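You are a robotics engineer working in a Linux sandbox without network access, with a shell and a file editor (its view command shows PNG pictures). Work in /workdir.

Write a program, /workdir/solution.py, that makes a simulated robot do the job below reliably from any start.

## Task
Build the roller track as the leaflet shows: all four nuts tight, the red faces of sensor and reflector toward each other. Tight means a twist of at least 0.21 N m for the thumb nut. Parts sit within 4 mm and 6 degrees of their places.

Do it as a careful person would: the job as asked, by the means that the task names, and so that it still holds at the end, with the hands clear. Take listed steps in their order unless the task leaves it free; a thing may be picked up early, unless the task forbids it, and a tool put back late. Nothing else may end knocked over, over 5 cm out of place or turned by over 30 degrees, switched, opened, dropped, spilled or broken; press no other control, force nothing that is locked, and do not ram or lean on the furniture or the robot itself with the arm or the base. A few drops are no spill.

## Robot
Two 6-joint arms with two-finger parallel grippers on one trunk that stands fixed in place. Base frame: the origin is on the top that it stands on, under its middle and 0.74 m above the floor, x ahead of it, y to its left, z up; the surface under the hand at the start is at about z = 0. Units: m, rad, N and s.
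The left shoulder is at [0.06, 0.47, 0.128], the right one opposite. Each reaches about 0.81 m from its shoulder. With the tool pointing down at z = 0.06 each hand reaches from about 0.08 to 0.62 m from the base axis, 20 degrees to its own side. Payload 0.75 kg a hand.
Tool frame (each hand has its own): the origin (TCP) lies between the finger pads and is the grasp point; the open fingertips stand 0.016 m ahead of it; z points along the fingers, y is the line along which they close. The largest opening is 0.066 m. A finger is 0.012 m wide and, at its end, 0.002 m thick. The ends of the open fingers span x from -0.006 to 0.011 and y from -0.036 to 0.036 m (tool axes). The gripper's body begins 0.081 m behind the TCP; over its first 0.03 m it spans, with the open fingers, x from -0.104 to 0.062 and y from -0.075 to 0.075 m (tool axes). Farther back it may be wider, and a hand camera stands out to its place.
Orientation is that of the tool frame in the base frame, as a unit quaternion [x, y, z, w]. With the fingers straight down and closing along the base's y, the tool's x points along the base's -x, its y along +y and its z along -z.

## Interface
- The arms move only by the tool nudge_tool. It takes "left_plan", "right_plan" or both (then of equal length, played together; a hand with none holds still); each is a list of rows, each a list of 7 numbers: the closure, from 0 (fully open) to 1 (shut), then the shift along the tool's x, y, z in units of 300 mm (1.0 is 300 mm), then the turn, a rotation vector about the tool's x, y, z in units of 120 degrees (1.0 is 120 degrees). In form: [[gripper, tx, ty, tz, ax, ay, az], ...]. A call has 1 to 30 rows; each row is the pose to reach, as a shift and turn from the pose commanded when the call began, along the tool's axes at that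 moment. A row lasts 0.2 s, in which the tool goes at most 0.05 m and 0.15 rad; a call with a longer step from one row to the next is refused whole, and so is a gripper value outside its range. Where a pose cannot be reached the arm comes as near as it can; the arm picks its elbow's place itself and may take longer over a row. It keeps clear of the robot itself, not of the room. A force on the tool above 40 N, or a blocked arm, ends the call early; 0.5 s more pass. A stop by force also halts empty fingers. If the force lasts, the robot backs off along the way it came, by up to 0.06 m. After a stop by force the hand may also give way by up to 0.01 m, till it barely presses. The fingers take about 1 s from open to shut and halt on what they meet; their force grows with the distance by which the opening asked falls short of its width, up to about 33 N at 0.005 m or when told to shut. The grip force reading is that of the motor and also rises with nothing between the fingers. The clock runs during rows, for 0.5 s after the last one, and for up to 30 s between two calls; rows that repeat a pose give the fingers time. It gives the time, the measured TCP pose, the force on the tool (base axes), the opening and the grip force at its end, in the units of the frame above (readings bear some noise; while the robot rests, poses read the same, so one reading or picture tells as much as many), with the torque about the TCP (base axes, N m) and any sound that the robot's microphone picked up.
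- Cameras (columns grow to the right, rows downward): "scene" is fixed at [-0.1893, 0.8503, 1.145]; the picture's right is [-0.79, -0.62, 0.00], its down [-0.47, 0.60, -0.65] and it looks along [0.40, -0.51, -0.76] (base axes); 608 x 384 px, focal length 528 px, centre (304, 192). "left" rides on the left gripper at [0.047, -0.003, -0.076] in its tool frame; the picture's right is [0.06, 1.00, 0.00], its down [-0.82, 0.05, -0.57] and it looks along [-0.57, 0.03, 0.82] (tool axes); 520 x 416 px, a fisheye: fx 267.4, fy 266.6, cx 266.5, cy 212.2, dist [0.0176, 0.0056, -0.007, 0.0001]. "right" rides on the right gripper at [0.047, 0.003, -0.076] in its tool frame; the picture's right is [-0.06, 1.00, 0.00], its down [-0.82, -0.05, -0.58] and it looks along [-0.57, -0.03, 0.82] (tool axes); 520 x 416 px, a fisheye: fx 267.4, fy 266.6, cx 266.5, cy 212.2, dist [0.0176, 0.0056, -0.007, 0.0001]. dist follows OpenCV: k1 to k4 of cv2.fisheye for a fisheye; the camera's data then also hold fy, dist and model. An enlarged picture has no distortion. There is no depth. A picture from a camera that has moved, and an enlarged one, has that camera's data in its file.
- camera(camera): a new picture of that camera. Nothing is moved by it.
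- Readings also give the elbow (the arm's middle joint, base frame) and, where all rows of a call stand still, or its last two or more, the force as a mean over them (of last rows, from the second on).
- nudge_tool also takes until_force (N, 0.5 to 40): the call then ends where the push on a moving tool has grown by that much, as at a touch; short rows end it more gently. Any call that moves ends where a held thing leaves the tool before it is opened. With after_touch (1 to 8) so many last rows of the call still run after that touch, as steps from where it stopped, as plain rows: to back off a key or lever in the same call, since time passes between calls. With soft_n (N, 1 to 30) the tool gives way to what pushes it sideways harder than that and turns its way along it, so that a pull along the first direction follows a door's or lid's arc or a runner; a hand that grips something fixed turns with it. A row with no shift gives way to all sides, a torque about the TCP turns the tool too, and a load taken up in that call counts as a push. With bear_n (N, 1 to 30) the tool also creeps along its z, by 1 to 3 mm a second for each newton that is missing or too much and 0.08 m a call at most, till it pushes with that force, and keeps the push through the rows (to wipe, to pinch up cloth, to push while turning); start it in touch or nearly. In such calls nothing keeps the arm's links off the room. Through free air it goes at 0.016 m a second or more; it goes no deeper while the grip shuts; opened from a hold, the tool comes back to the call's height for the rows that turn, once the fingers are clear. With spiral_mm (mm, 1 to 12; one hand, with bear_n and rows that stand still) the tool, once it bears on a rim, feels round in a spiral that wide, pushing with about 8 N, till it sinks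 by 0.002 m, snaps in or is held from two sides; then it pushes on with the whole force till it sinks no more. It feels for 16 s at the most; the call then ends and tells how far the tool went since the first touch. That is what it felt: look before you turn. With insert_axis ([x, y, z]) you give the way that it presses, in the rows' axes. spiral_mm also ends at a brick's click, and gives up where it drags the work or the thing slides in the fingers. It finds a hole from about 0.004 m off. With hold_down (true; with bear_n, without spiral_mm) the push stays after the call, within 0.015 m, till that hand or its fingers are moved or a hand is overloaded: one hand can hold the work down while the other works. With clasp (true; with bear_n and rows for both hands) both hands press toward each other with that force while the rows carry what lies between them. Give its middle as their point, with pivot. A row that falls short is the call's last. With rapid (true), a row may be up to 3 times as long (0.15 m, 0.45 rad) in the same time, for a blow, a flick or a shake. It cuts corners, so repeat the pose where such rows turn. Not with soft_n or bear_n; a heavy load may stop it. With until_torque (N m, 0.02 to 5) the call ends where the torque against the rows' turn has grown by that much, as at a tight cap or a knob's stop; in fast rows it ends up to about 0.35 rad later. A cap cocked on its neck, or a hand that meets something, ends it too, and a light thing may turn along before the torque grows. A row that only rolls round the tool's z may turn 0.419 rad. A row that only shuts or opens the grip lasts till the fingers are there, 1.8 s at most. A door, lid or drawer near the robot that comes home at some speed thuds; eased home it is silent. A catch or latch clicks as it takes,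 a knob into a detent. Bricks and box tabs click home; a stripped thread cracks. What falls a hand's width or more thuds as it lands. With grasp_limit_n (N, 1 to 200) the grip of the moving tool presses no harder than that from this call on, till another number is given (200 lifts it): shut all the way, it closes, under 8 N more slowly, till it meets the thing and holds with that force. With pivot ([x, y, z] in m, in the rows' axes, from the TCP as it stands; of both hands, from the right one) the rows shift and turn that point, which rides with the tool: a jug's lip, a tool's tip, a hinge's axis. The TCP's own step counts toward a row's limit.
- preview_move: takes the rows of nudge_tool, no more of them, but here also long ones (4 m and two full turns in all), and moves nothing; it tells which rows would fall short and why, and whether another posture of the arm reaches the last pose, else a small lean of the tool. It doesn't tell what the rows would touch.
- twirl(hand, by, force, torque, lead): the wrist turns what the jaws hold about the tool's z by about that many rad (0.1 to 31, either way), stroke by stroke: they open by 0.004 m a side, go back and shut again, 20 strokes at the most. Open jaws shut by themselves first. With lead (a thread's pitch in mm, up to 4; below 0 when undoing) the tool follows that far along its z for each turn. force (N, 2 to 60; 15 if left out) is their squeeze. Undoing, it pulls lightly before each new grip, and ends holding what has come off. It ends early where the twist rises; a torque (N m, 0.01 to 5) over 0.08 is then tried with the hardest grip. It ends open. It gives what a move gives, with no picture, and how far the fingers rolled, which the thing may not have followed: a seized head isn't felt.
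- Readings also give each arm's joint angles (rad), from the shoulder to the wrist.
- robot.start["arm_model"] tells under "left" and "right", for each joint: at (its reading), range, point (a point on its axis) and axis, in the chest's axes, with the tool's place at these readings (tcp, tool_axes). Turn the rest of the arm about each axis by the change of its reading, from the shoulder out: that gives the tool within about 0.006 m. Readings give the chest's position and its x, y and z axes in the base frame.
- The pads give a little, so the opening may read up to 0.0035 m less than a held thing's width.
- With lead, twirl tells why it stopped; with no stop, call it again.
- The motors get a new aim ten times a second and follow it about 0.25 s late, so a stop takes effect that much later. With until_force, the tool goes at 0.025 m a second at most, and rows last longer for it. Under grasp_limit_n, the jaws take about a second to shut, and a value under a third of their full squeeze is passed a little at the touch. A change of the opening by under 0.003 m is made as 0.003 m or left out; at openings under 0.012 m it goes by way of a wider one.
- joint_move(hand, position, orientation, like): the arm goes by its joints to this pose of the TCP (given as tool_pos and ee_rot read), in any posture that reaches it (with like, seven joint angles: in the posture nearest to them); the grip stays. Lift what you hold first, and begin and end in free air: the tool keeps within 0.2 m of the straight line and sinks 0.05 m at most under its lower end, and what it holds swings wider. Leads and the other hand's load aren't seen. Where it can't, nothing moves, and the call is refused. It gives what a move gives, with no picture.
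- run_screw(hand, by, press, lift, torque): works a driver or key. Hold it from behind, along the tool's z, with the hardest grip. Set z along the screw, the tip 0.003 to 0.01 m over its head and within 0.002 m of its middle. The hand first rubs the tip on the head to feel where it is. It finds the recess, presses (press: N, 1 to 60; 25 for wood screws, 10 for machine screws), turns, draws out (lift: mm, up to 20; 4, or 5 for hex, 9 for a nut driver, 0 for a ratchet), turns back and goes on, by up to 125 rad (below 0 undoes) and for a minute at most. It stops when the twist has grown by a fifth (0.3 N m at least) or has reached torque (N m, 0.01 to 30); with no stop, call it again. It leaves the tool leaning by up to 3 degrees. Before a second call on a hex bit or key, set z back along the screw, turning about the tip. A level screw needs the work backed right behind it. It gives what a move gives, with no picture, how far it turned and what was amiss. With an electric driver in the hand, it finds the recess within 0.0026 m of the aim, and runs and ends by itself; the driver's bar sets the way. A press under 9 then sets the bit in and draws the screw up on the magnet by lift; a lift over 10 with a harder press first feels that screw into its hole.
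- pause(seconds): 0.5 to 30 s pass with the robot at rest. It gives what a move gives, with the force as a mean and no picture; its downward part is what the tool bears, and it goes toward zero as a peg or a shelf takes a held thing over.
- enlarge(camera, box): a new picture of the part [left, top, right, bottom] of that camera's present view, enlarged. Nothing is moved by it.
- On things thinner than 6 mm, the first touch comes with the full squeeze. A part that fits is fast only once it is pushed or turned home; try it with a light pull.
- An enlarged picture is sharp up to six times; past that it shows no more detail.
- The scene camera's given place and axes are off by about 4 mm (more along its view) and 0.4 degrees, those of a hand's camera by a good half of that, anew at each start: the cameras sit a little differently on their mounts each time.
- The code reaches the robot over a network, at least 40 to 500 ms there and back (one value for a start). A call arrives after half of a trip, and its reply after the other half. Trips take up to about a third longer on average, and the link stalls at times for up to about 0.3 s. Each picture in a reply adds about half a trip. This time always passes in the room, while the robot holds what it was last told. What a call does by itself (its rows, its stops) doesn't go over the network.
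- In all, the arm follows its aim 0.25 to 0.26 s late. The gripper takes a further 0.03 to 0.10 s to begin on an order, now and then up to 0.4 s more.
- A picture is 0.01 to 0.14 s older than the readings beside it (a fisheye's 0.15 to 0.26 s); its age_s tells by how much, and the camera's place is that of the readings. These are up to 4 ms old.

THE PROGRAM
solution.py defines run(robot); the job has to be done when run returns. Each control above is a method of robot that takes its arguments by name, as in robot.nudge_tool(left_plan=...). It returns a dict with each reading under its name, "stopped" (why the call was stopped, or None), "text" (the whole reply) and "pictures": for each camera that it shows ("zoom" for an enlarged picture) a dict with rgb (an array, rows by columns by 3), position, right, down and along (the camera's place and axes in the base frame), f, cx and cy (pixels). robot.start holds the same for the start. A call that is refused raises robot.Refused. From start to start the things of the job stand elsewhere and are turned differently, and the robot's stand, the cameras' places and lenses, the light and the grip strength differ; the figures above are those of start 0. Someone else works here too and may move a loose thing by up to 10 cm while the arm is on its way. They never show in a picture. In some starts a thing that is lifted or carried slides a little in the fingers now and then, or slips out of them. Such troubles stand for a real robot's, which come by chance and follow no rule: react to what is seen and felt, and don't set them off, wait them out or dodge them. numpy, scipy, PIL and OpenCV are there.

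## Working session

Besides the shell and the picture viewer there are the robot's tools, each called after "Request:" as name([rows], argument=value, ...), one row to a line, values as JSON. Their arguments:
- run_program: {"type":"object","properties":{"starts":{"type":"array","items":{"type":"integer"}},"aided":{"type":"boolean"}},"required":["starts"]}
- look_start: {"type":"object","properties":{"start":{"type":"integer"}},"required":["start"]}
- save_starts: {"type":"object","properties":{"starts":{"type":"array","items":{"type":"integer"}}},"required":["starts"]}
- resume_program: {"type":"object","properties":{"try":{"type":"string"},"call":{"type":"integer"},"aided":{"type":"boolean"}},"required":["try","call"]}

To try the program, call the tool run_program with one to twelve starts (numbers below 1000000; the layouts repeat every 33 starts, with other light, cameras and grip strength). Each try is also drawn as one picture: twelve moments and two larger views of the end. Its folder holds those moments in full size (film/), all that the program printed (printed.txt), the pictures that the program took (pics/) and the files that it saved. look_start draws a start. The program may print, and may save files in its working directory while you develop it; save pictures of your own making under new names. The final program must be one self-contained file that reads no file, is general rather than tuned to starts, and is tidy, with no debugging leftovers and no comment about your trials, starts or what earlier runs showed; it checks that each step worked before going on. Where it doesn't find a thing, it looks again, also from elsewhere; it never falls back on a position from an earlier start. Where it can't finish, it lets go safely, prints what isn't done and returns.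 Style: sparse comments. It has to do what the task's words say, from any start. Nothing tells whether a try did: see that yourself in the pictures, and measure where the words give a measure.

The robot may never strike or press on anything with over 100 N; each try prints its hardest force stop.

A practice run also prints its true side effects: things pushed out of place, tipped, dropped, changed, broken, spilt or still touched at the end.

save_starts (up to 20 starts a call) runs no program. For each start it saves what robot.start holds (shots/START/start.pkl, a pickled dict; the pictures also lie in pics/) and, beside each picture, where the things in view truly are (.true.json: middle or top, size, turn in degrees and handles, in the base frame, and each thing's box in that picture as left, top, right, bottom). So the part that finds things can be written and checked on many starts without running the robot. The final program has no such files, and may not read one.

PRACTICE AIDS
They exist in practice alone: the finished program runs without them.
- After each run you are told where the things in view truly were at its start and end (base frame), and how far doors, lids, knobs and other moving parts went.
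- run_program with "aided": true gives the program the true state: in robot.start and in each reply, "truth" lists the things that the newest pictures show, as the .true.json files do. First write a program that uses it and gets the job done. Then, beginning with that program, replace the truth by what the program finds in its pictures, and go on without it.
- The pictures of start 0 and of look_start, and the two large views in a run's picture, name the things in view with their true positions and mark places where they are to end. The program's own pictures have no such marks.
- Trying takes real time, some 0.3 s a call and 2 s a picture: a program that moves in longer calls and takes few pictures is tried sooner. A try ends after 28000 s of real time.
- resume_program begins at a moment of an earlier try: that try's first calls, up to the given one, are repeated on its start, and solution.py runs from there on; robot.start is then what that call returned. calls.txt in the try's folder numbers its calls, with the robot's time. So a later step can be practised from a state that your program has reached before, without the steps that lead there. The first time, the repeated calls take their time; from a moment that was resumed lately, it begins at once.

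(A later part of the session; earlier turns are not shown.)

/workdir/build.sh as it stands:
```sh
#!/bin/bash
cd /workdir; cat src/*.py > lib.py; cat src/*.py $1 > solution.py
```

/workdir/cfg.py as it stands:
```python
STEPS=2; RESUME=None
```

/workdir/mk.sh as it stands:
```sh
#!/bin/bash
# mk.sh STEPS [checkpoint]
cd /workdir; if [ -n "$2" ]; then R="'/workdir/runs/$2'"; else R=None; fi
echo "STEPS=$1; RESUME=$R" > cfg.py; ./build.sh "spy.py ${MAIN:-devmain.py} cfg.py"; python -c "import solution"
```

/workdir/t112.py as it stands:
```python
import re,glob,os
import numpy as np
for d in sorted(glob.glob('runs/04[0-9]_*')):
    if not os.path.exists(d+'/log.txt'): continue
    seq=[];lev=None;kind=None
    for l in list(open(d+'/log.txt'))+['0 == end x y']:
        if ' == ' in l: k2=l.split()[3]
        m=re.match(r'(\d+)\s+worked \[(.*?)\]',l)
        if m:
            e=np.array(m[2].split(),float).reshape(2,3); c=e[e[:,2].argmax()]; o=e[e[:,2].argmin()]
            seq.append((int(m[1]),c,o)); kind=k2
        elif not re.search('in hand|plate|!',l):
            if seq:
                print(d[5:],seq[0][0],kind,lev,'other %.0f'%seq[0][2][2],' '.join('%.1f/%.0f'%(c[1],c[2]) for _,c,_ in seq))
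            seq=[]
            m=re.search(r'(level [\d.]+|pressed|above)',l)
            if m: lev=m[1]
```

Request:
run_program(starts=[33,36,38,44,45,48,50,52,54,57])

```text
start 33: the program ran to its end; ended at 365 s after 199 calls; force stops 0; side effects: none; picture: runs/044_start33/film.png
truly, at the start (base frame, m): slotted rail middle [0.329, 0.251, 0.02], turned 0.0 degrees; guide strip middle [0.36, 0.35, 0.008], turned 2.0 degrees; slotted rail middle [0.344, 0.287, 0.02], turned 1.0 degrees; guide strip middle [0.323, 0.411, 0.008], turned 6.0 degrees; plain roller middle [0.26, -0.35, 0.024], turned -96.0 degrees; plain roller middle [0.377, -0.509, 0.014], turned 81.0 degrees; plain roller middle [0.105, 0.031, 0.014], turned 171.0 degrees; brake roller middle [0.271, -0.254, 0.024], turned -96.0 degrees; plain roller middle [0.266, -0.302, 0.024], turned -96.0 degrees; light sensor middle [0.492, 0.506, 0.038], turned 142.0 degrees; reflector middle [0.491, 0.145, 0.038], turned 67.0 degrees; end stop middle [0.316, 0.468, 0.031], turned 98.0 degrees; thumb nut middle [0.441, -0.339, 0.009], turned -122.0 degrees; thumb nut middle [0.437, -0.201, 0.009], turned 154.0 degrees; thumb nut middle [0.481, -0.417, 0.009], turned 19.0 degrees; thumb nut middle [0.562, -0.423, 0.009], turned -162.0 degrees
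truly, at the end (base frame, m): slotted rail middle [0.262, 0.047, 0.032], turned -90.0 degrees; guide strip middle [0.36, 0.35, 0.008], turned 2.0 degrees; slotted rail middle [0.438, 0.047, 0.032], turned 90.0 degrees; guide strip middle [0.323, 0.411, 0.008], turned 6.0 degrees; plain roller middle [0.26, -0.35, 0.024], turned -96.0 degrees; plain roller middle [0.377, -0.509, 0.014], turned 81.0 degrees; plain roller middle [0.105, 0.031, 0.014], turned 171.0 degrees; brake roller middle [0.271, -0.254, 0.024], turned -96.0 degrees; plain roller middle [0.266, -0.302, 0.024], turned -96.0 degrees; light sensor middle [0.492, 0.506, 0.038], turned 142.0 degrees; reflector middle [0.491, 0.145, 0.038], turned 67.0 degrees; end stop middle [0.316, 0.468, 0.031], turned 98.0 degrees; thumb nut middle [0.441, -0.339, 0.009], turned -122.0 degrees; thumb nut middle [0.437, -0.201, 0.009], turned 154.0 degrees; thumb nut middle [0.481, -0.417, 0.009], turned 19.0 degrees; thumb nut middle [0.562, -0.423, 0.009], turned -162.0 degrees
['roller 1', 'roller 2', 'roller 3', 'roller 4', 'roller 5', 'far strip', 'near strip', 'nut 1', 'nut 2', 'nut 3', 'nut 4', 'end stop', 'sensor', 'reflector'] 1
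calls 199 pics 74 t 365.4 real 518 cpu 110

start 36: the program ran to its end; ended at 332 s after 174 calls; force stops 0; side effects: none; picture: runs/044_start36/film.png
truly, at the start (base frame, m): slotted rail middle [0.22, -0.011, 0.02], turned 94.0 degrees; guide strip middle [0.38, 0.249, 0.008], turned 0.0 degrees; slotted rail middle [0.38, 0.197, 0.02], turned 0.0 degrees; guide strip middle [0.38, 0.301, 0.008], turned 0.0 degrees; plain roller middle [0.351, -0.343, 0.02], turned -52.0 degrees; plain roller middle [0.299, -0.593, 0.017], turned -32.0 degrees; plain roller middle [0.339, -0.156, 0.026], turned -39.0 degrees; brake roller middle [0.542, -0.522, 0.014], turned -172.0 degrees; plain roller middle [0.333, -0.428, 0.024], turned -90.0 degrees; light sensor middle [0.471, 0.16, 0.038], turned -18.0 degrees; reflector middle [0.37, 0.339, 0.038], turned 178.0 degrees; end stop middle [0.559, 0.429, 0.031], turned 61.0 degrees; thumb nut middle [0.477, -0.027, 0.009], turned 25.0 degrees; thumb nut middle [0.479, -0.331, 0.009], turned -15.0 degrees; thumb nut middle [0.478, -0.19, 0.009], turned 53.0 degrees; thumb nut middle [0.537, -0.334, 0.009], turned -66.0 degrees
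truly, at the end (base frame, m): slotted rail middle [0.438, -0.053, 0.032], turned 90.0 degrees; guide strip middle [0.38, 0.249, 0.008], turned 0.0 degrees; slotted rail middle [0.262, -0.053, 0.032], turned 90.0 degrees; guide strip middle [0.38, 0.301, 0.008], turned 0.0 degrees; plain roller middle [0.351, -0.343, 0.02], turned -52.0 degrees; plain roller middle [0.299, -0.593, 0.017], turned -32.0 degrees; plain roller middle [0.149, -0.193, 0.014], turned 0.0 degrees; brake roller middle [0.542, -0.522, 0.014], turned -172.0 degrees; plain roller middle [0.333, -0.428, 0.024], turned -90.0 degrees; light sensor middle [0.471, 0.16, 0.038], turned -18.0 degrees; reflector middle [0.37, 0.339, 0.038], turned 178.0 degrees; end stop middle [0.559, 0.429, 0.031], turned 61.0 degrees; thumb nut middle [0.152, -0.005, 0.009], turned 1.0 degrees; thumb nut middle [0.479, -0.331, 0.009], turned -15.0 degrees; thumb nut middle [0.478, -0.19, 0.009], turned 53.0 degrees; thumb nut middle [0.537, -0.334, 0.009], turned -66.0 degrees
['roller 1', 'roller 2', 'roller 3', 'roller 4', 'roller 5', 'far strip', 'near strip', 'nut 1', 'nut 2', 'nut 3', 'nut 4', 'end stop', 'sensor', 'reflector'] 0
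calls 174 pics 63 t 332.0 real 432 cpu 69

start 38: the program ran to its end; ended at 381 s after 220 calls; force stops 2, the hardest at 40 N; side effects: none; picture: runs/044_start38/film.png
truly, at the start (base frame, m): slotted rail middle [0.357, 0.042, 0.02], turned 4.0 degrees; guide strip middle [0.36, 0.179, 0.008], turned -178.0 degrees; slotted rail middle [0.393, 0.102, 0.02], turned -2.0 degrees; guide strip middle [0.197, 0.273, 0.008], turned -11.0 degrees; plain roller middle [0.308, -0.558, 0.024], turned -97.0 degrees; plain roller middle [0.309, -0.712, 0.014], turned 66.0 degrees; plain roller middle [0.275, -0.128, 0.026], turned 123.0 degrees; brake roller middle [0.319, -0.463, 0.024], turned -97.0 degrees; plain roller middle [0.367, -0.266, 0.026], turned 103.0 degrees; light sensor middle [0.38, 0.272, 0.038], turned -107.0 degrees; reflector middle [0.657, 0.197, 0.038], turned 87.0 degrees; end stop middle [0.479, 0.275, 0.031], turned 141.0 degrees; thumb nut middle [0.524, -0.469, 0.009], turned -173.0 degrees; thumb nut middle [0.486, -0.615, 0.009], turned 125.0 degrees; thumb nut middle [0.585, -0.474, 0.009], turned 60.0 degrees; roller cradle middle [0.313, -0.511, 0.014], turned -97.0 degrees
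truly, at the end (base frame, m): slotted rail middle [0.438, -0.152, 0.032], turned 90.0 degrees; guide strip middle [0.36, 0.179, 0.008], turned -178.0 degrees; slotted rail middle [0.263, -0.153, 0.032], turned -90.0 degrees; guide strip middle [0.197, 0.273, 0.008], turned -11.0 degrees; plain roller middle [0.308, -0.558, 0.024], turned -97.0 degrees; plain roller middle [0.309, -0.712, 0.014], turned 66.0 degrees; plain roller middle [0.174, -0.21, 0.014], turned -180.0 degrees; brake roller middle [0.319, -0.463, 0.024], turned -97.0 degrees; plain roller middle [0.091, -0.124, 0.014], turned 151.0 degrees; light sensor middle [0.38, 0.272, 0.038], turned -107.0 degrees; reflector middle [0.657, 0.197, 0.038], turned 87.0 degrees; end stop middle [0.479, 0.275, 0.031], turned 141.0 degrees; thumb nut middle [0.524, -0.469, 0.009], turned -173.0 degrees; thumb nut middle [0.486, -0.615, 0.009], turned 125.0 degrees; thumb nut middle [0.585, -0.474, 0.009], turned 60.0 degrees; thumb nut middle [0.65, -0.555, 0.009], turned 57.0 degrees
['roller 1', 'roller 2', 'roller 3', 'roller 4', 'roller 5', 'far strip', 'near strip', 'nut 1', 'nut 2', 'nut 3', 'nut 4', 'end stop', 'sensor', 'reflector'] 0
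calls 220 pics 73 t 381.2 real 500 cpu 90

start 44: the program ran to its end; ended at 475 s after 258 calls; force stops 3, the hardest at 40 N; side effects: none; picture: runs/044_start44/film.png
truly, at the start (base frame, m): slotted rail middle [0.337, 0.134, 0.02], turned -12.0 degrees; guide strip middle [0.373, 0.261, 0.008], turned 3.0 degrees; slotted rail middle [0.381, 0.2, 0.02], turned -1.0 degrees; guide strip middle [0.264, 0.342, 0.008], turned -1.0 degrees; plain roller middle [0.206, -0.622, 0.014], turned -101.0 degrees; plain roller middle [0.287, -0.528, 0.024], turned -91.0 degrees; plain roller middle [0.29, -0.336, 0.024], turned -91.0 degrees; brake roller middle [0.289, -0.384, 0.024], turned -91.0 degrees; plain roller middle [0.334, -0.191, 0.026], turned 60.0 degrees; light sensor middle [0.433, 0.411, 0.038], turned 169.0 degrees; reflector middle [0.513, 0.123, 0.038], turned 160.0 degrees; end stop middle [0.573, 0.362, 0.031], turned -31.0 degrees; thumb nut middle [0.602, -0.433, 0.009], turned 159.0 degrees; thumb nut middle [0.498, -0.471, 0.009], turned -179.0 degrees; thumb nut middle [0.454, -0.622, 0.009], turned -146.0 degrees; thumb nut middle [0.562, -0.542, 0.009], turned 6.0 degrees
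truly, at the end (base frame, m): slotted rail middle [0.262, -0.052, 0.032], turned -90.0 degrees; guide strip middle [0.373, 0.261, 0.008], turned 3.0 degrees; slotted rail middle [0.438, -0.053, 0.032], turned 90.0 degrees; guide strip middle [0.264, 0.342, 0.008], turned -1.0 degrees; plain roller middle [0.206, -0.622, 0.014], turned -101.0 degrees; plain roller middle [0.287, -0.528, 0.024], turned -91.0 degrees; plain roller middle [0.29, -0.336, 0.024], turned -91.0 degrees; brake roller middle [0.289, -0.384, 0.024], turned -91.0 degrees; plain roller middle [0.175, 0.018, 0.014], turned 1.0 degrees; light sensor middle [0.433, 0.411, 0.038], turned 169.0 degrees; reflector middle [0.513, 0.123, 0.038], turned 160.0 degrees; end stop middle [0.573, 0.362, 0.031], turned -31.0 degrees; thumb nut middle [0.602, -0.433, 0.009], turned 159.0 degrees; thumb nut middle [0.498, -0.471, 0.009], turned -179.0 degrees; thumb nut middle [0.454, -0.622, 0.009], turned -146.0 degrees; thumb nut middle [0.562, -0.542, 0.009], turned 6.0 degrees
['roller 1', 'roller 2', 'roller 3', 'roller 4', 'roller 5', 'far strip', 'near strip', 'nut 1', 'nut 2', 'nut 3', 'nut 4', 'end stop', 'sensor', 'reflector'] 2
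calls 258 pics 81 t 475.0 real 561 cpu 90

start 45: the program ran to its end; ended at 324 s after 153 calls; force stops 0; side effects: none; picture: runs/044_start45/film.png
truly, at the start (base frame, m): slotted rail middle [0.32, 0.223, 0.02], turned -5.0 degrees; guide strip middle [0.35, 0.351, 0.008], turned 2.0 degrees; slotted rail middle [0.42, 0.308, 0.02], turned 1.0 degrees; guide strip middle [0.382, 0.399, 0.008], turned -1.0 degrees; plain roller middle [0.344, -0.409, 0.024], turned -90.0 degrees; plain roller middle [0.344, -0.457, 0.024], turned -90.0 degrees; plain roller middle [0.345, -0.265, 0.024], turned -90.0 degrees; brake roller middle [0.344, -0.313, 0.024], turned -90.0 degrees; plain roller middle [0.335, -0.072, 0.026], turned 149.0 degrees; light sensor middle [0.56, 0.382, 0.038], turned 79.0 degrees; reflector middle [0.218, 0.377, 0.038], turned -138.0 degrees; end stop middle [0.382, 0.458, 0.031], turned 74.0 degrees; thumb nut middle [0.473, -0.276, 0.009], turned -178.0 degrees; thumb nut middle [0.594, -0.325, 0.009], turned 118.0 degrees; thumb nut middle [0.535, -0.436, 0.009], turned 73.0 degrees; thumb nut middle [0.203, -0.523, 0.009], turned -110.0 degrees
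truly, at the end (base frame, m): slotted rail middle [0.438, 0.047, 0.032], turned -90.0 degrees; guide strip middle [0.35, 0.351, 0.008], turned 2.0 degrees; slotted rail middle [0.262, 0.047, 0.032], turned -90.0 degrees; guide strip middle [0.382, 0.399, 0.008], turned -1.0 degrees; plain roller middle [0.344, -0.409, 0.024], turned -90.0 degrees; plain roller middle [0.344, -0.457, 0.024], turned -90.0 degrees; plain roller middle [0.345, -0.265, 0.024], turned -90.0 degrees; brake roller middle [0.344, -0.313, 0.024], turned -90.0 degrees; plain roller middle [0.175, 0.012, 0.014], turned 180.0 degrees; light sensor middle [0.56, 0.382, 0.038], turned 79.0 degrees; reflector middle [0.218, 0.377, 0.038], turned -138.0 degrees; end stop middle [0.382, 0.458, 0.031], turned 74.0 degrees; thumb nut middle [0.473, -0.276, 0.009], turned -178.0 degrees; thumb nut middle [0.594, -0.325, 0.009], turned 118.0 degrees; thumb nut middle [0.535, -0.436, 0.009], turned 73.0 degrees; thumb nut middle [0.203, -0.523, 0.009], turned -110.0 degrees
['roller 1', 'roller 2', 'roller 3', 'roller 4', 'roller 5', 'far strip', 'near strip', 'nut 1', 'nut 2', 'nut 3', 'nut 4', 'end stop', 'sensor', 'reflector'] 0
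calls 153 pics 53 t 323.7 real 357 cpu 47

start 48: the program ran to its end; ended at 346 s after 176 calls; force stops 0; side effects: none; picture: runs/044_start48/film.png
truly, at the start (base frame, m): slotted rail middle [0.327, 0.233, 0.02], turned 2.0 degrees; guide strip middle [0.34, 0.333, 0.008], turned 0.0 degrees; slotted rail middle [0.317, 0.291, 0.02], turned 3.0 degrees; guide strip middle [0.328, 0.393, 0.008], turned 3.0 degrees; plain roller middle [0.286, -0.37, 0.024], turned -101.0 degrees; plain roller middle [0.277, -0.417, 0.024], turned -101.0 degrees; plain roller middle [0.45, 0.081, 0.026], turned -32.0 degrees; brake roller middle [0.305, -0.542, 0.014], turned -83.0 degrees; plain roller middle [0.294, -0.322, 0.024], turned -101.0 degrees; light sensor middle [0.523, 0.547, 0.038], turned 154.0 degrees; reflector middle [0.531, 0.471, 0.038], turned -60.0 degrees; end stop middle [0.275, 0.477, 0.031], turned -119.0 degrees; thumb nut middle [0.474, -0.115, 0.009], turned -5.0 degrees; thumb nut middle [0.537, -0.292, 0.009], turned -12.0 degrees; thumb nut middle [0.475, -0.47, 0.009], turned -125.0 degrees; thumb nut middle [0.595, -0.464, 0.009], turned -67.0 degrees
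truly, at the end (base frame, m): slotted rail middle [0.438, 0.047, 0.032], turned 90.0 degrees; guide strip middle [0.34, 0.333, 0.008], turned 0.0 degrees; slotted rail middle [0.262, 0.048, 0.032], turned -90.0 degrees; guide strip middle [0.328, 0.393, 0.008], turned 3.0 degrees; plain roller middle [0.286, -0.37, 0.024], turned -101.0 degrees; plain roller middle [0.277, -0.417, 0.024], turned -101.0 degrees; plain roller middle [0.516, 0.092, 0.014], turned 180.0 degrees; brake roller middle [0.305, -0.542, 0.014], turned -83.0 degrees; plain roller middle [0.294, -0.322, 0.024], turned -101.0 degrees; light sensor middle [0.523, 0.547, 0.038], turned 154.0 degrees; reflector middle [0.531, 0.471, 0.038], turned -60.0 degrees; end stop middle [0.275, 0.477, 0.031], turned -119.0 degrees; thumb nut middle [0.18, -0.007, 0.009], turned 0.0 degrees; thumb nut middle [0.537, -0.292, 0.009], turned -12.0 degrees; thumb nut middle [0.475, -0.47, 0.009], turned -125.0 degrees; thumb nut middle [0.595, -0.464, 0.009], turned -67.0 degrees
['roller 1', 'roller 2', 'roller 3', 'roller 4', 'roller 5', 'far strip', 'near strip', 'nut 1', 'nut 2', 'nut 3', 'nut 4', 'end stop', 'sensor', 'reflector'] 2
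calls 176 pics 64 t 346.3 real 451 cpu 77

start 50: the program ran to its end; ended at 360 s after 219 calls; force stops 0; side effects: none; picture: runs/044_start50/film.png
truly, at the start (base frame, m): slotted rail middle [0.346, 0.266, 0.02], turned 0.0 degrees; guide strip middle [0.345, 0.391, 0.008], turned 2.0 degrees; slotted rail middle [0.49, 0.33, 0.02], turned 9.0 degrees; guide strip middle [0.39, 0.45, 0.008], turned -2.0 degrees; plain roller middle [0.323, -0.318, 0.024], turned -89.0 degrees; plain roller middle [0.323, -0.366, 0.024], turned -89.0 degrees; plain roller middle [0.322, 0.049, 0.026], turned -122.0 degrees; brake roller middle [0.409, -0.457, 0.014], turned 93.0 degrees; plain roller middle [0.357, -0.208, 0.02], turned -28.0 degrees; light sensor middle [0.615, 0.403, 0.038], turned 82.0 degrees; reflector middle [0.625, 0.468, 0.038], turned 10.0 degrees; end stop middle [0.437, 0.53, 0.031], turned 47.0 degrees; thumb nut middle [0.481, -0.251, 0.009], turned -155.0 degrees; thumb nut middle [0.476, 0.152, 0.009], turned 162.0 degrees; thumb nut middle [0.561, -0.297, 0.009], turned -76.0 degrees; roller cradle middle [0.322, -0.27, 0.014], turned -89.0 degrees
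truly, at the end (base frame, m): slotted rail middle [0.262, 0.098, 0.032], turned -90.0 degrees; guide strip middle [0.345, 0.391, 0.008], turned 2.0 degrees; slotted rail middle [0.438, 0.097, 0.032], turned 90.0 degrees; guide strip middle [0.39, 0.45, 0.008], turned -2.0 degrees; plain roller middle [0.323, -0.318, 0.024], turned -89.0 degrees; plain roller middle [0.323, -0.366, 0.024], turned -89.0 degrees; plain roller middle [0.148, 0.229, 0.014], turned 179.0 degrees; brake roller middle [0.409, -0.457, 0.014], turned 93.0 degrees; plain roller middle [0.152, -0.002, 0.014], turned 0.0 degrees; light sensor middle [0.615, 0.403, 0.038], turned 82.0 degrees; reflector middle [0.625, 0.468, 0.038], turned 10.0 degrees; end stop middle [0.437, 0.53, 0.031], turned 47.0 degrees; thumb nut middle [0.481, -0.251, 0.009], turned -155.0 degrees; thumb nut middle [0.298, 0.334, 0.009], turned -179.0 degrees; thumb nut middle [0.561, -0.297, 0.009], turned -76.0 degrees; thumb nut middle [0.541, -0.217, 0.009], turned -138.0 degrees
['roller 1', 'roller 2', 'roller 3', 'roller 4', 'roller 5', 'far strip', 'near strip', 'nut 1', 'nut 2', 'nut 3', 'nut 4', 'end stop', 'sensor', 'reflector'] 0
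calls 219 pics 73 t 359.6 real 435 cpu 62

start 52: the program ran to its end; ended at 426 s after 226 calls; force stops 0; side effects: none; picture: runs/044_start52/film.png
truly, at the start (base frame, m): slotted rail middle [0.352, 0.135, 0.02], turned 1.0 degrees; guide strip middle [0.418, 0.388, 0.008], turned 1.0 degrees; slotted rail middle [0.162, 0.245, 0.02], turned -27.0 degrees; guide strip middle [0.585, 0.314, 0.008], turned 170.0 degrees; plain roller middle [0.294, -0.461, 0.024], turned -92.0 degrees; plain roller middle [0.292, -0.509, 0.024], turned -92.0 degrees; plain roller middle [0.342, -0.184, 0.026], turned -126.0 degrees; brake roller middle [0.345, -0.616, 0.014], turned -122.0 degrees; plain roller middle [0.296, -0.413, 0.024], turned -92.0 degrees; light sensor middle [0.42, 0.203, 0.038], turned 81.0 degrees; reflector middle [0.641, 0.192, 0.038], turned 41.0 degrees; end stop middle [0.371, 0.295, 0.031], turned -112.0 degrees; thumb nut middle [0.439, -0.42, 0.009], turned 149.0 degrees; thumb nut middle [0.492, -0.616, 0.009], turned 137.0 degrees; thumb nut middle [0.66, -0.378, 0.009], turned -31.0 degrees; thumb nut middle [0.567, -0.486, 0.009], turned 44.0 degrees
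truly, at the end (base frame, m): slotted rail middle [0.438, -0.053, 0.032], turned -90.0 degrees; guide strip middle [0.418, 0.388, 0.008], turned 1.0 degrees; slotted rail middle [0.262, -0.053, 0.032], turned -90.0 degrees; guide strip middle [0.585, 0.314, 0.008], turned 170.0 degrees; plain roller middle [0.294, -0.461, 0.024], turned -92.0 degrees; plain roller middle [0.292, -0.509, 0.024], turned -92.0 degrees; plain roller middle [0.15, -0.003, 0.014], turned -180.0 degrees; brake roller middle [0.345, -0.616, 0.014], turned -122.0 degrees; plain roller middle [0.296, -0.413, 0.024], turned -92.0 degrees; light sensor middle [0.42, 0.203, 0.038], turned 81.0 degrees; reflector middle [0.641, 0.192, 0.038], turned 41.0 degrees; end stop middle [0.371, 0.295, 0.031], turned -112.0 degrees; thumb nut middle [0.439, -0.42, 0.009], turned 149.0 degrees; thumb nut middle [0.492, -0.616, 0.009], turned 137.0 degrees; thumb nut middle [0.66, -0.378, 0.009], turned -31.0 degrees; thumb nut middle [0.567, -0.486, 0.009], turned 44.0 degrees
['roller 1', 'roller 2', 'roller 3', 'roller 4', 'roller 5', 'far strip', 'near strip', 'nut 1', 'nut 2', 'nut 3', 'nut 4', 'end stop', 'sensor', 'reflector'] 1
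calls 226 pics 78 t 425.7 real 521 cpu 91

start 54: the program ran to its end; ended at 379 s after 180 calls; force stops 0; side effects: none; picture: runs/044_start54/film.png
truly, at the start (base frame, m): slotted rail middle [0.594, 0.26, 0.02], turned 65.0 degrees; guide strip middle [0.24, 0.186, 0.008], turned 173.0 degrees; slotted rail middle [0.284, 0.045, 0.02], turned 29.0 degrees; guide strip middle [0.342, 0.311, 0.008], turned -178.0 degrees; plain roller middle [0.304, -0.289, 0.026], turned -149.0 degrees; plain roller middle [0.183, -0.659, 0.018], turned -88.0 degrees; plain roller middle [0.32, -0.465, 0.024], turned -114.0 degrees; brake roller middle [0.406, -0.167, 0.026], turned 4.0 degrees; plain roller middle [0.281, -0.553, 0.024], turned -114.0 degrees; light sensor middle [0.498, 0.096, 0.038], turned 4.0 degrees; reflector middle [0.457, 0.205, 0.038], turned 145.0 degrees; end stop middle [0.238, 0.25, 0.031], turned -77.0 degrees; thumb nut middle [0.466, -0.485, 0.009], turned 25.0 degrees; thumb nut middle [0.622, -0.516, 0.009], turned -52.0 degrees; thumb nut middle [0.557, -0.535, 0.009], turned -152.0 degrees; thumb nut middle [0.531, -0.649, 0.009], turned 158.0 degrees
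truly, at the end (base frame, m): slotted rail middle [0.262, -0.153, 0.032], turned -90.0 degrees; guide strip middle [0.24, 0.186, 0.008], turned 173.0 degrees; slotted rail middle [0.438, -0.152, 0.032], turned 90.0 degrees; guide strip middle [0.342, 0.311, 0.008], turned -178.0 degrees; plain roller middle [0.116, -0.167, 0.014], turned 150.0 degrees; plain roller middle [0.183, -0.659, 0.018], turned -88.0 degrees; plain roller middle [0.32, -0.465, 0.024], turned -114.0 degrees; brake roller middle [0.175, -0.271, 0.014], turned 0.0 degrees; plain roller middle [0.281, -0.553, 0.024], turned -114.0 degrees; light sensor middle [0.498, 0.096, 0.038], turned 4.0 degrees; reflector middle [0.457, 0.205, 0.038], turned 145.0 degrees; end stop middle [0.238, 0.25, 0.031], turned -77.0 degrees; thumb nut middle [0.466, -0.485, 0.009], turned 25.0 degrees; thumb nut middle [0.622, -0.516, 0.009], turned -52.0 degrees; thumb nut middle [0.557, -0.535, 0.009], turned -152.0 degrees; thumb nut middle [0.531, -0.649, 0.009], turned 158.0 degrees
['roller 1', 'roller 2', 'roller 3', 'roller 4', 'roller 5', 'far strip', 'near strip', 'nut 1', 'nut 2', 'nut 3', 'nut 4', 'end stop', 'sensor', 'reflector'] 0
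calls 180 pics 61 t 379.0 real 485 cpu 88

start 57: the program ran to its end; ended at 418 s after 215 calls; force stops 0; side effects: none; picture: runs/044_start57/film.png
truly, at the start (base frame, m): slotted rail middle [0.258, 0.214, 0.02], turned 20.0 degrees; guide strip middle [0.38, 0.349, 0.008], turned 0.0 degrees; slotted rail middle [0.341, 0.309, 0.02], turned 2.0 degrees; guide strip middle [0.341, 0.422, 0.008], turned 1.0 degrees; plain roller middle [0.134, -0.132, 0.014], turned -160.0 degrees; plain roller middle [0.291, -0.493, 0.018], turned -145.0 degrees; plain roller middle [0.309, -0.249, 0.024], turned -89.0 degrees; brake roller middle [0.31, -0.297, 0.024], turned -89.0 degrees; plain roller middle [0.346, -0.07, 0.026], turned -9.0 degrees; light sensor middle [0.58, 0.417, 0.038], turned -17.0 degrees; reflector middle [0.515, 0.571, 0.038], turned 168.0 degrees; end stop middle [0.35, 0.489, 0.031], turned -80.0 degrees; thumb nut middle [0.482, -0.039, 0.009], turned 147.0 degrees; thumb nut middle [0.495, -0.309, 0.009], turned -180.0 degrees; thumb nut middle [0.68, -0.266, 0.009], turned 129.0 degrees; thumb nut middle [0.659, -0.391, 0.009], turned -115.0 degrees
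truly, at the end (base frame, m): slotted rail middle [0.262, 0.048, 0.032], turned -90.0 degrees; guide strip middle [0.38, 0.349, 0.008], turned 0.0 degrees; slotted rail middle [0.438, 0.047, 0.032], turned 90.0 degrees; guide strip middle [0.341, 0.422, 0.008], turned 1.0 degrees; plain roller middle [0.134, -0.132, 0.014], turned -160.0 degrees; plain roller middle [0.291, -0.493, 0.018], turned -145.0 degrees; plain roller middle [0.309, -0.249, 0.024], turned -89.0 degrees; brake roller middle [0.31, -0.297, 0.024], turned -89.0 degrees; plain roller middle [0.09, 0.096, 0.014], turned 0.0 degrees; light sensor middle [0.58, 0.417, 0.038], turned -17.0 degrees; reflector middle [0.515, 0.571, 0.038], turned 168.0 degrees; end stop middle [0.35, 0.489, 0.031], turned -80.0 degrees; thumb nut middle [0.173, 0.014, 0.009], turned -180.0 degrees; thumb nut middle [0.495, -0.309, 0.009], turned -180.0 degrees; thumb nut middle [0.68, -0.266, 0.009], turned 129.0 degrees; thumb nut middle [0.659, -0.391, 0.009], turned -115.0 degrees
['roller 1', 'roller 2', 'roller 3', 'roller 4', 'roller 5', 'far strip', 'near strip', 'nut 1', 'nut 2', 'nut 3', 'nut 4', 'end stop', 'sensor', 'reflector'] 0
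calls 215 pics 83 t 417.5 real 525 cpu 96
```

```bash
cd /workdir; sed -i "s/runs\/04\[0-9\]_\*/runs\/'+__import__('sys').argv[1]+'_*/" t112.py; python t112.py 044; grep -c eased runs/044*/log.txt; grep "FAILED\|!" runs/044*/log.txt | cut -c1-150
```

```text
044_start33 104 rail level 0.018 other 7 -4.2/16 -4.0/17 -4.7/16 -4.8/16 -4.8/16 -0.3/5 -0.4/5 -0.3/5 -0.5/5 -0.2/4 -0.2/5 0.4/0
044_start33 131 rail level 0.018 other 3 0.0/5 -0.0/3
044_start33 135 rail level 0.028 other 1 -0.3/3
044_start33 175 rail level 0.018 other -2 -2.0/15 -1.7/12 -1.6/13 -2.0/15 -2.0/15 -1.7/15 -0.2/-1
044_start33 191 rail level 0.018 other -1 -0.1/1
044_start33 193 rail level 0.028 other -1 0.1/-0
044_start36 117 rail level 0.018 other 5 -2.2/13 0.1/2
044_start36 122 rail level 0.018 other 1 -0.3/3
044_start36 124 rail level 0.028 other 2 0.1/3
044_start36 149 rail level 0.018 other 7 -2.9/13 -3.2/14 -3.3/14 -3.2/14 -3.4/14 1.3/13 -0.8/-0
044_start36 165 rail level 0.018 other -1 -0.7/0
044_start36 167 rail level 0.028 other -0 0.2/0
044_start38 122 rail level 0.018 other 9 -7.3/16
044_start38 130 rail level 0.018 other 8 -8.3/16
044_start38 198 rail level 0.018 other 1 -6.5/15
044_start38 200 rail level 0.018 other -12 -0.6/4 -0.3/-13
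044_start38 208 rail level 0.04 other 15 -0.7/17 -0.1/-8
044_start44 106 rail level 0.018 other 13 2.3/15
044_start44 187 rail level 0.007 other 1 0.2/5 -1.2/3
044_start44 242 rail level 0.018 other 4 -0.5/5 -0.6/5 0.1/1
044_start44 249 rail level 0.018 other 1 -0.2/1
044_start44 251 rail level 0.028 other -0 0.7/0
044_start45 116 rail level 0.018 other 0 0.2/0
044_start45 118 rail level 0.028 other -0 -0.6/-0
044_start45 145 rail level 0.018 other -0 0.5/1
044_start45 147 rail level 0.028 other -1 0.5/1
044_start48 121 rail level 0.018 other 6 -0.5/6 -0.5/4 -0.5/3
044_start48 127 rail level 0.028 other 4 -0.3/5 -0.5/4 -0.4/4 -0.4/3
044_start48 168 rail level 0.018 other 0 0.9/0
044_start48 170 rail level 0.028 other 1 -0.2/1
044_start50 155 rail level 0.018 other 6 0.0/6 0.1/1
044_start50 160 rail level 0.018 other -1 0.5/-0
044_start50 162 rail level 0.028 other -1 -0.3/-0
044_start50 206 rail level 0.018 other 4 0.1/6 -0.6/-5
044_start50 211 rail level 0.018 other 0 -0.7/0
044_start50 213 rail level 0.028 other 0 -0.3/1
044_start52 122 rail level 0.018 other 4 0.5/5 0.4/4 0.3/2
044_start52 128 rail level 0.028 other 4 0.5/4 0.5/3
044_start52 204 rail level 0.018 other 6 -0.3/6 -0.3/6 -1.6/6 -0.4/6 -0.3/6 0.1/1
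044_start54 122 rail level 0.018 other -1 -0.3/0
044_start54 124 rail level 0.028 other -1 0.2/1
044_start54 171 rail level 0.018 other -1 -0.5/-0
044_start54 173 rail level 0.028 other -1 -0.0/0
044_start57 152 rail level 0.018 other 6 -1.0/6 -1.0/6 -1.0/10 0.6/5 0.7/6 0.7/5 0.0/2
044_start57 167 rail level 0.018 other -1 0.6/1
044_start57 169 rail level 0.028 other -1 0.1/0
044_start57 193 rail level 0.018 other -2 2.2/14 2.0/14 1.8/14 2.0/13 1.6/14 0.7/-2
044_start57 207 rail level 0.018 other -2 0.2/0
044_start57 209 rail level 0.028 other -2 0.2/0
runs/044_start33/log.txt:3
runs/044_start36/log.txt:1
runs/044_start38/log.txt:0
runs/044_start44/log.txt:0
runs/044_start45/log.txt:0
runs/044_start48/log.txt:0
runs/044_start50/log.txt:0
runs/044_start52/log.txt:1
runs/044_start54/log.txt:0
runs/044_start57/log.txt:1
runs/044_start33/log.txt:64 ! nudge_tool stopped in row 3 (left hand): the held thing left the tool; the commanded pose is now the measured one
runs/044_start33/log.txt:64 FAILED the left arm was stopped: stopped in row 3 (left hand): the held thing left the tool; the commanded pose is now the
runs/044_start38/log.txt:196 ! nudge_tool stopped in row 2 (left hand): the force on the tool passed its limit at 40 N (the readings are from after th
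runs/044_start38/log.txt:199 ! nudge_tool stopped in row 4 (left hand): the force on the tool passed its limit at 40 N (the readings are from after th
runs/044_start44/log.txt:105 ! nudge_tool stopped in row 4 (left hand): the force on the tool passed its limit at 40 N (the readings are from after th
runs/044_start44/log.txt:106 FAILED the rail has jammed
runs/044_start44/log.txt:109 ! nudge_tool stopped in row 5 (left hand): the force on the tool passed its limit at 40 N (the readings are from after th
runs/044_start44/log.txt:109 FAILED the left arm was stopped: stopped in row 5 (left hand): the force on the tool passed its limit at 40 N (the readin
runs/044_start44/log.txt:145 ! nudge_tool stopped in row 3 (left hand): the force on the tool passed its limit at 40 N (the readings are from after th
runs/044_start48/log.txt:85 ! nudge_tool stopped in row 5 (left hand): the held thing left the tool; the commanded pose is now the measured one
runs/044_start48/log.txt:85 FAILED the left arm was stopped: stopped in row 5 (left hand): the held thing left the tool; the commanded pose is now the
runs/044_start48/log.txt:96 FAILED the roller can't be gripped as planned
runs/044_start52/log.txt:136 FAILED the rail is not where it should be
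```

```bash
cd /workdir; ./mk.sh 1; cp -r src src_045
```

```text
(no output)
```

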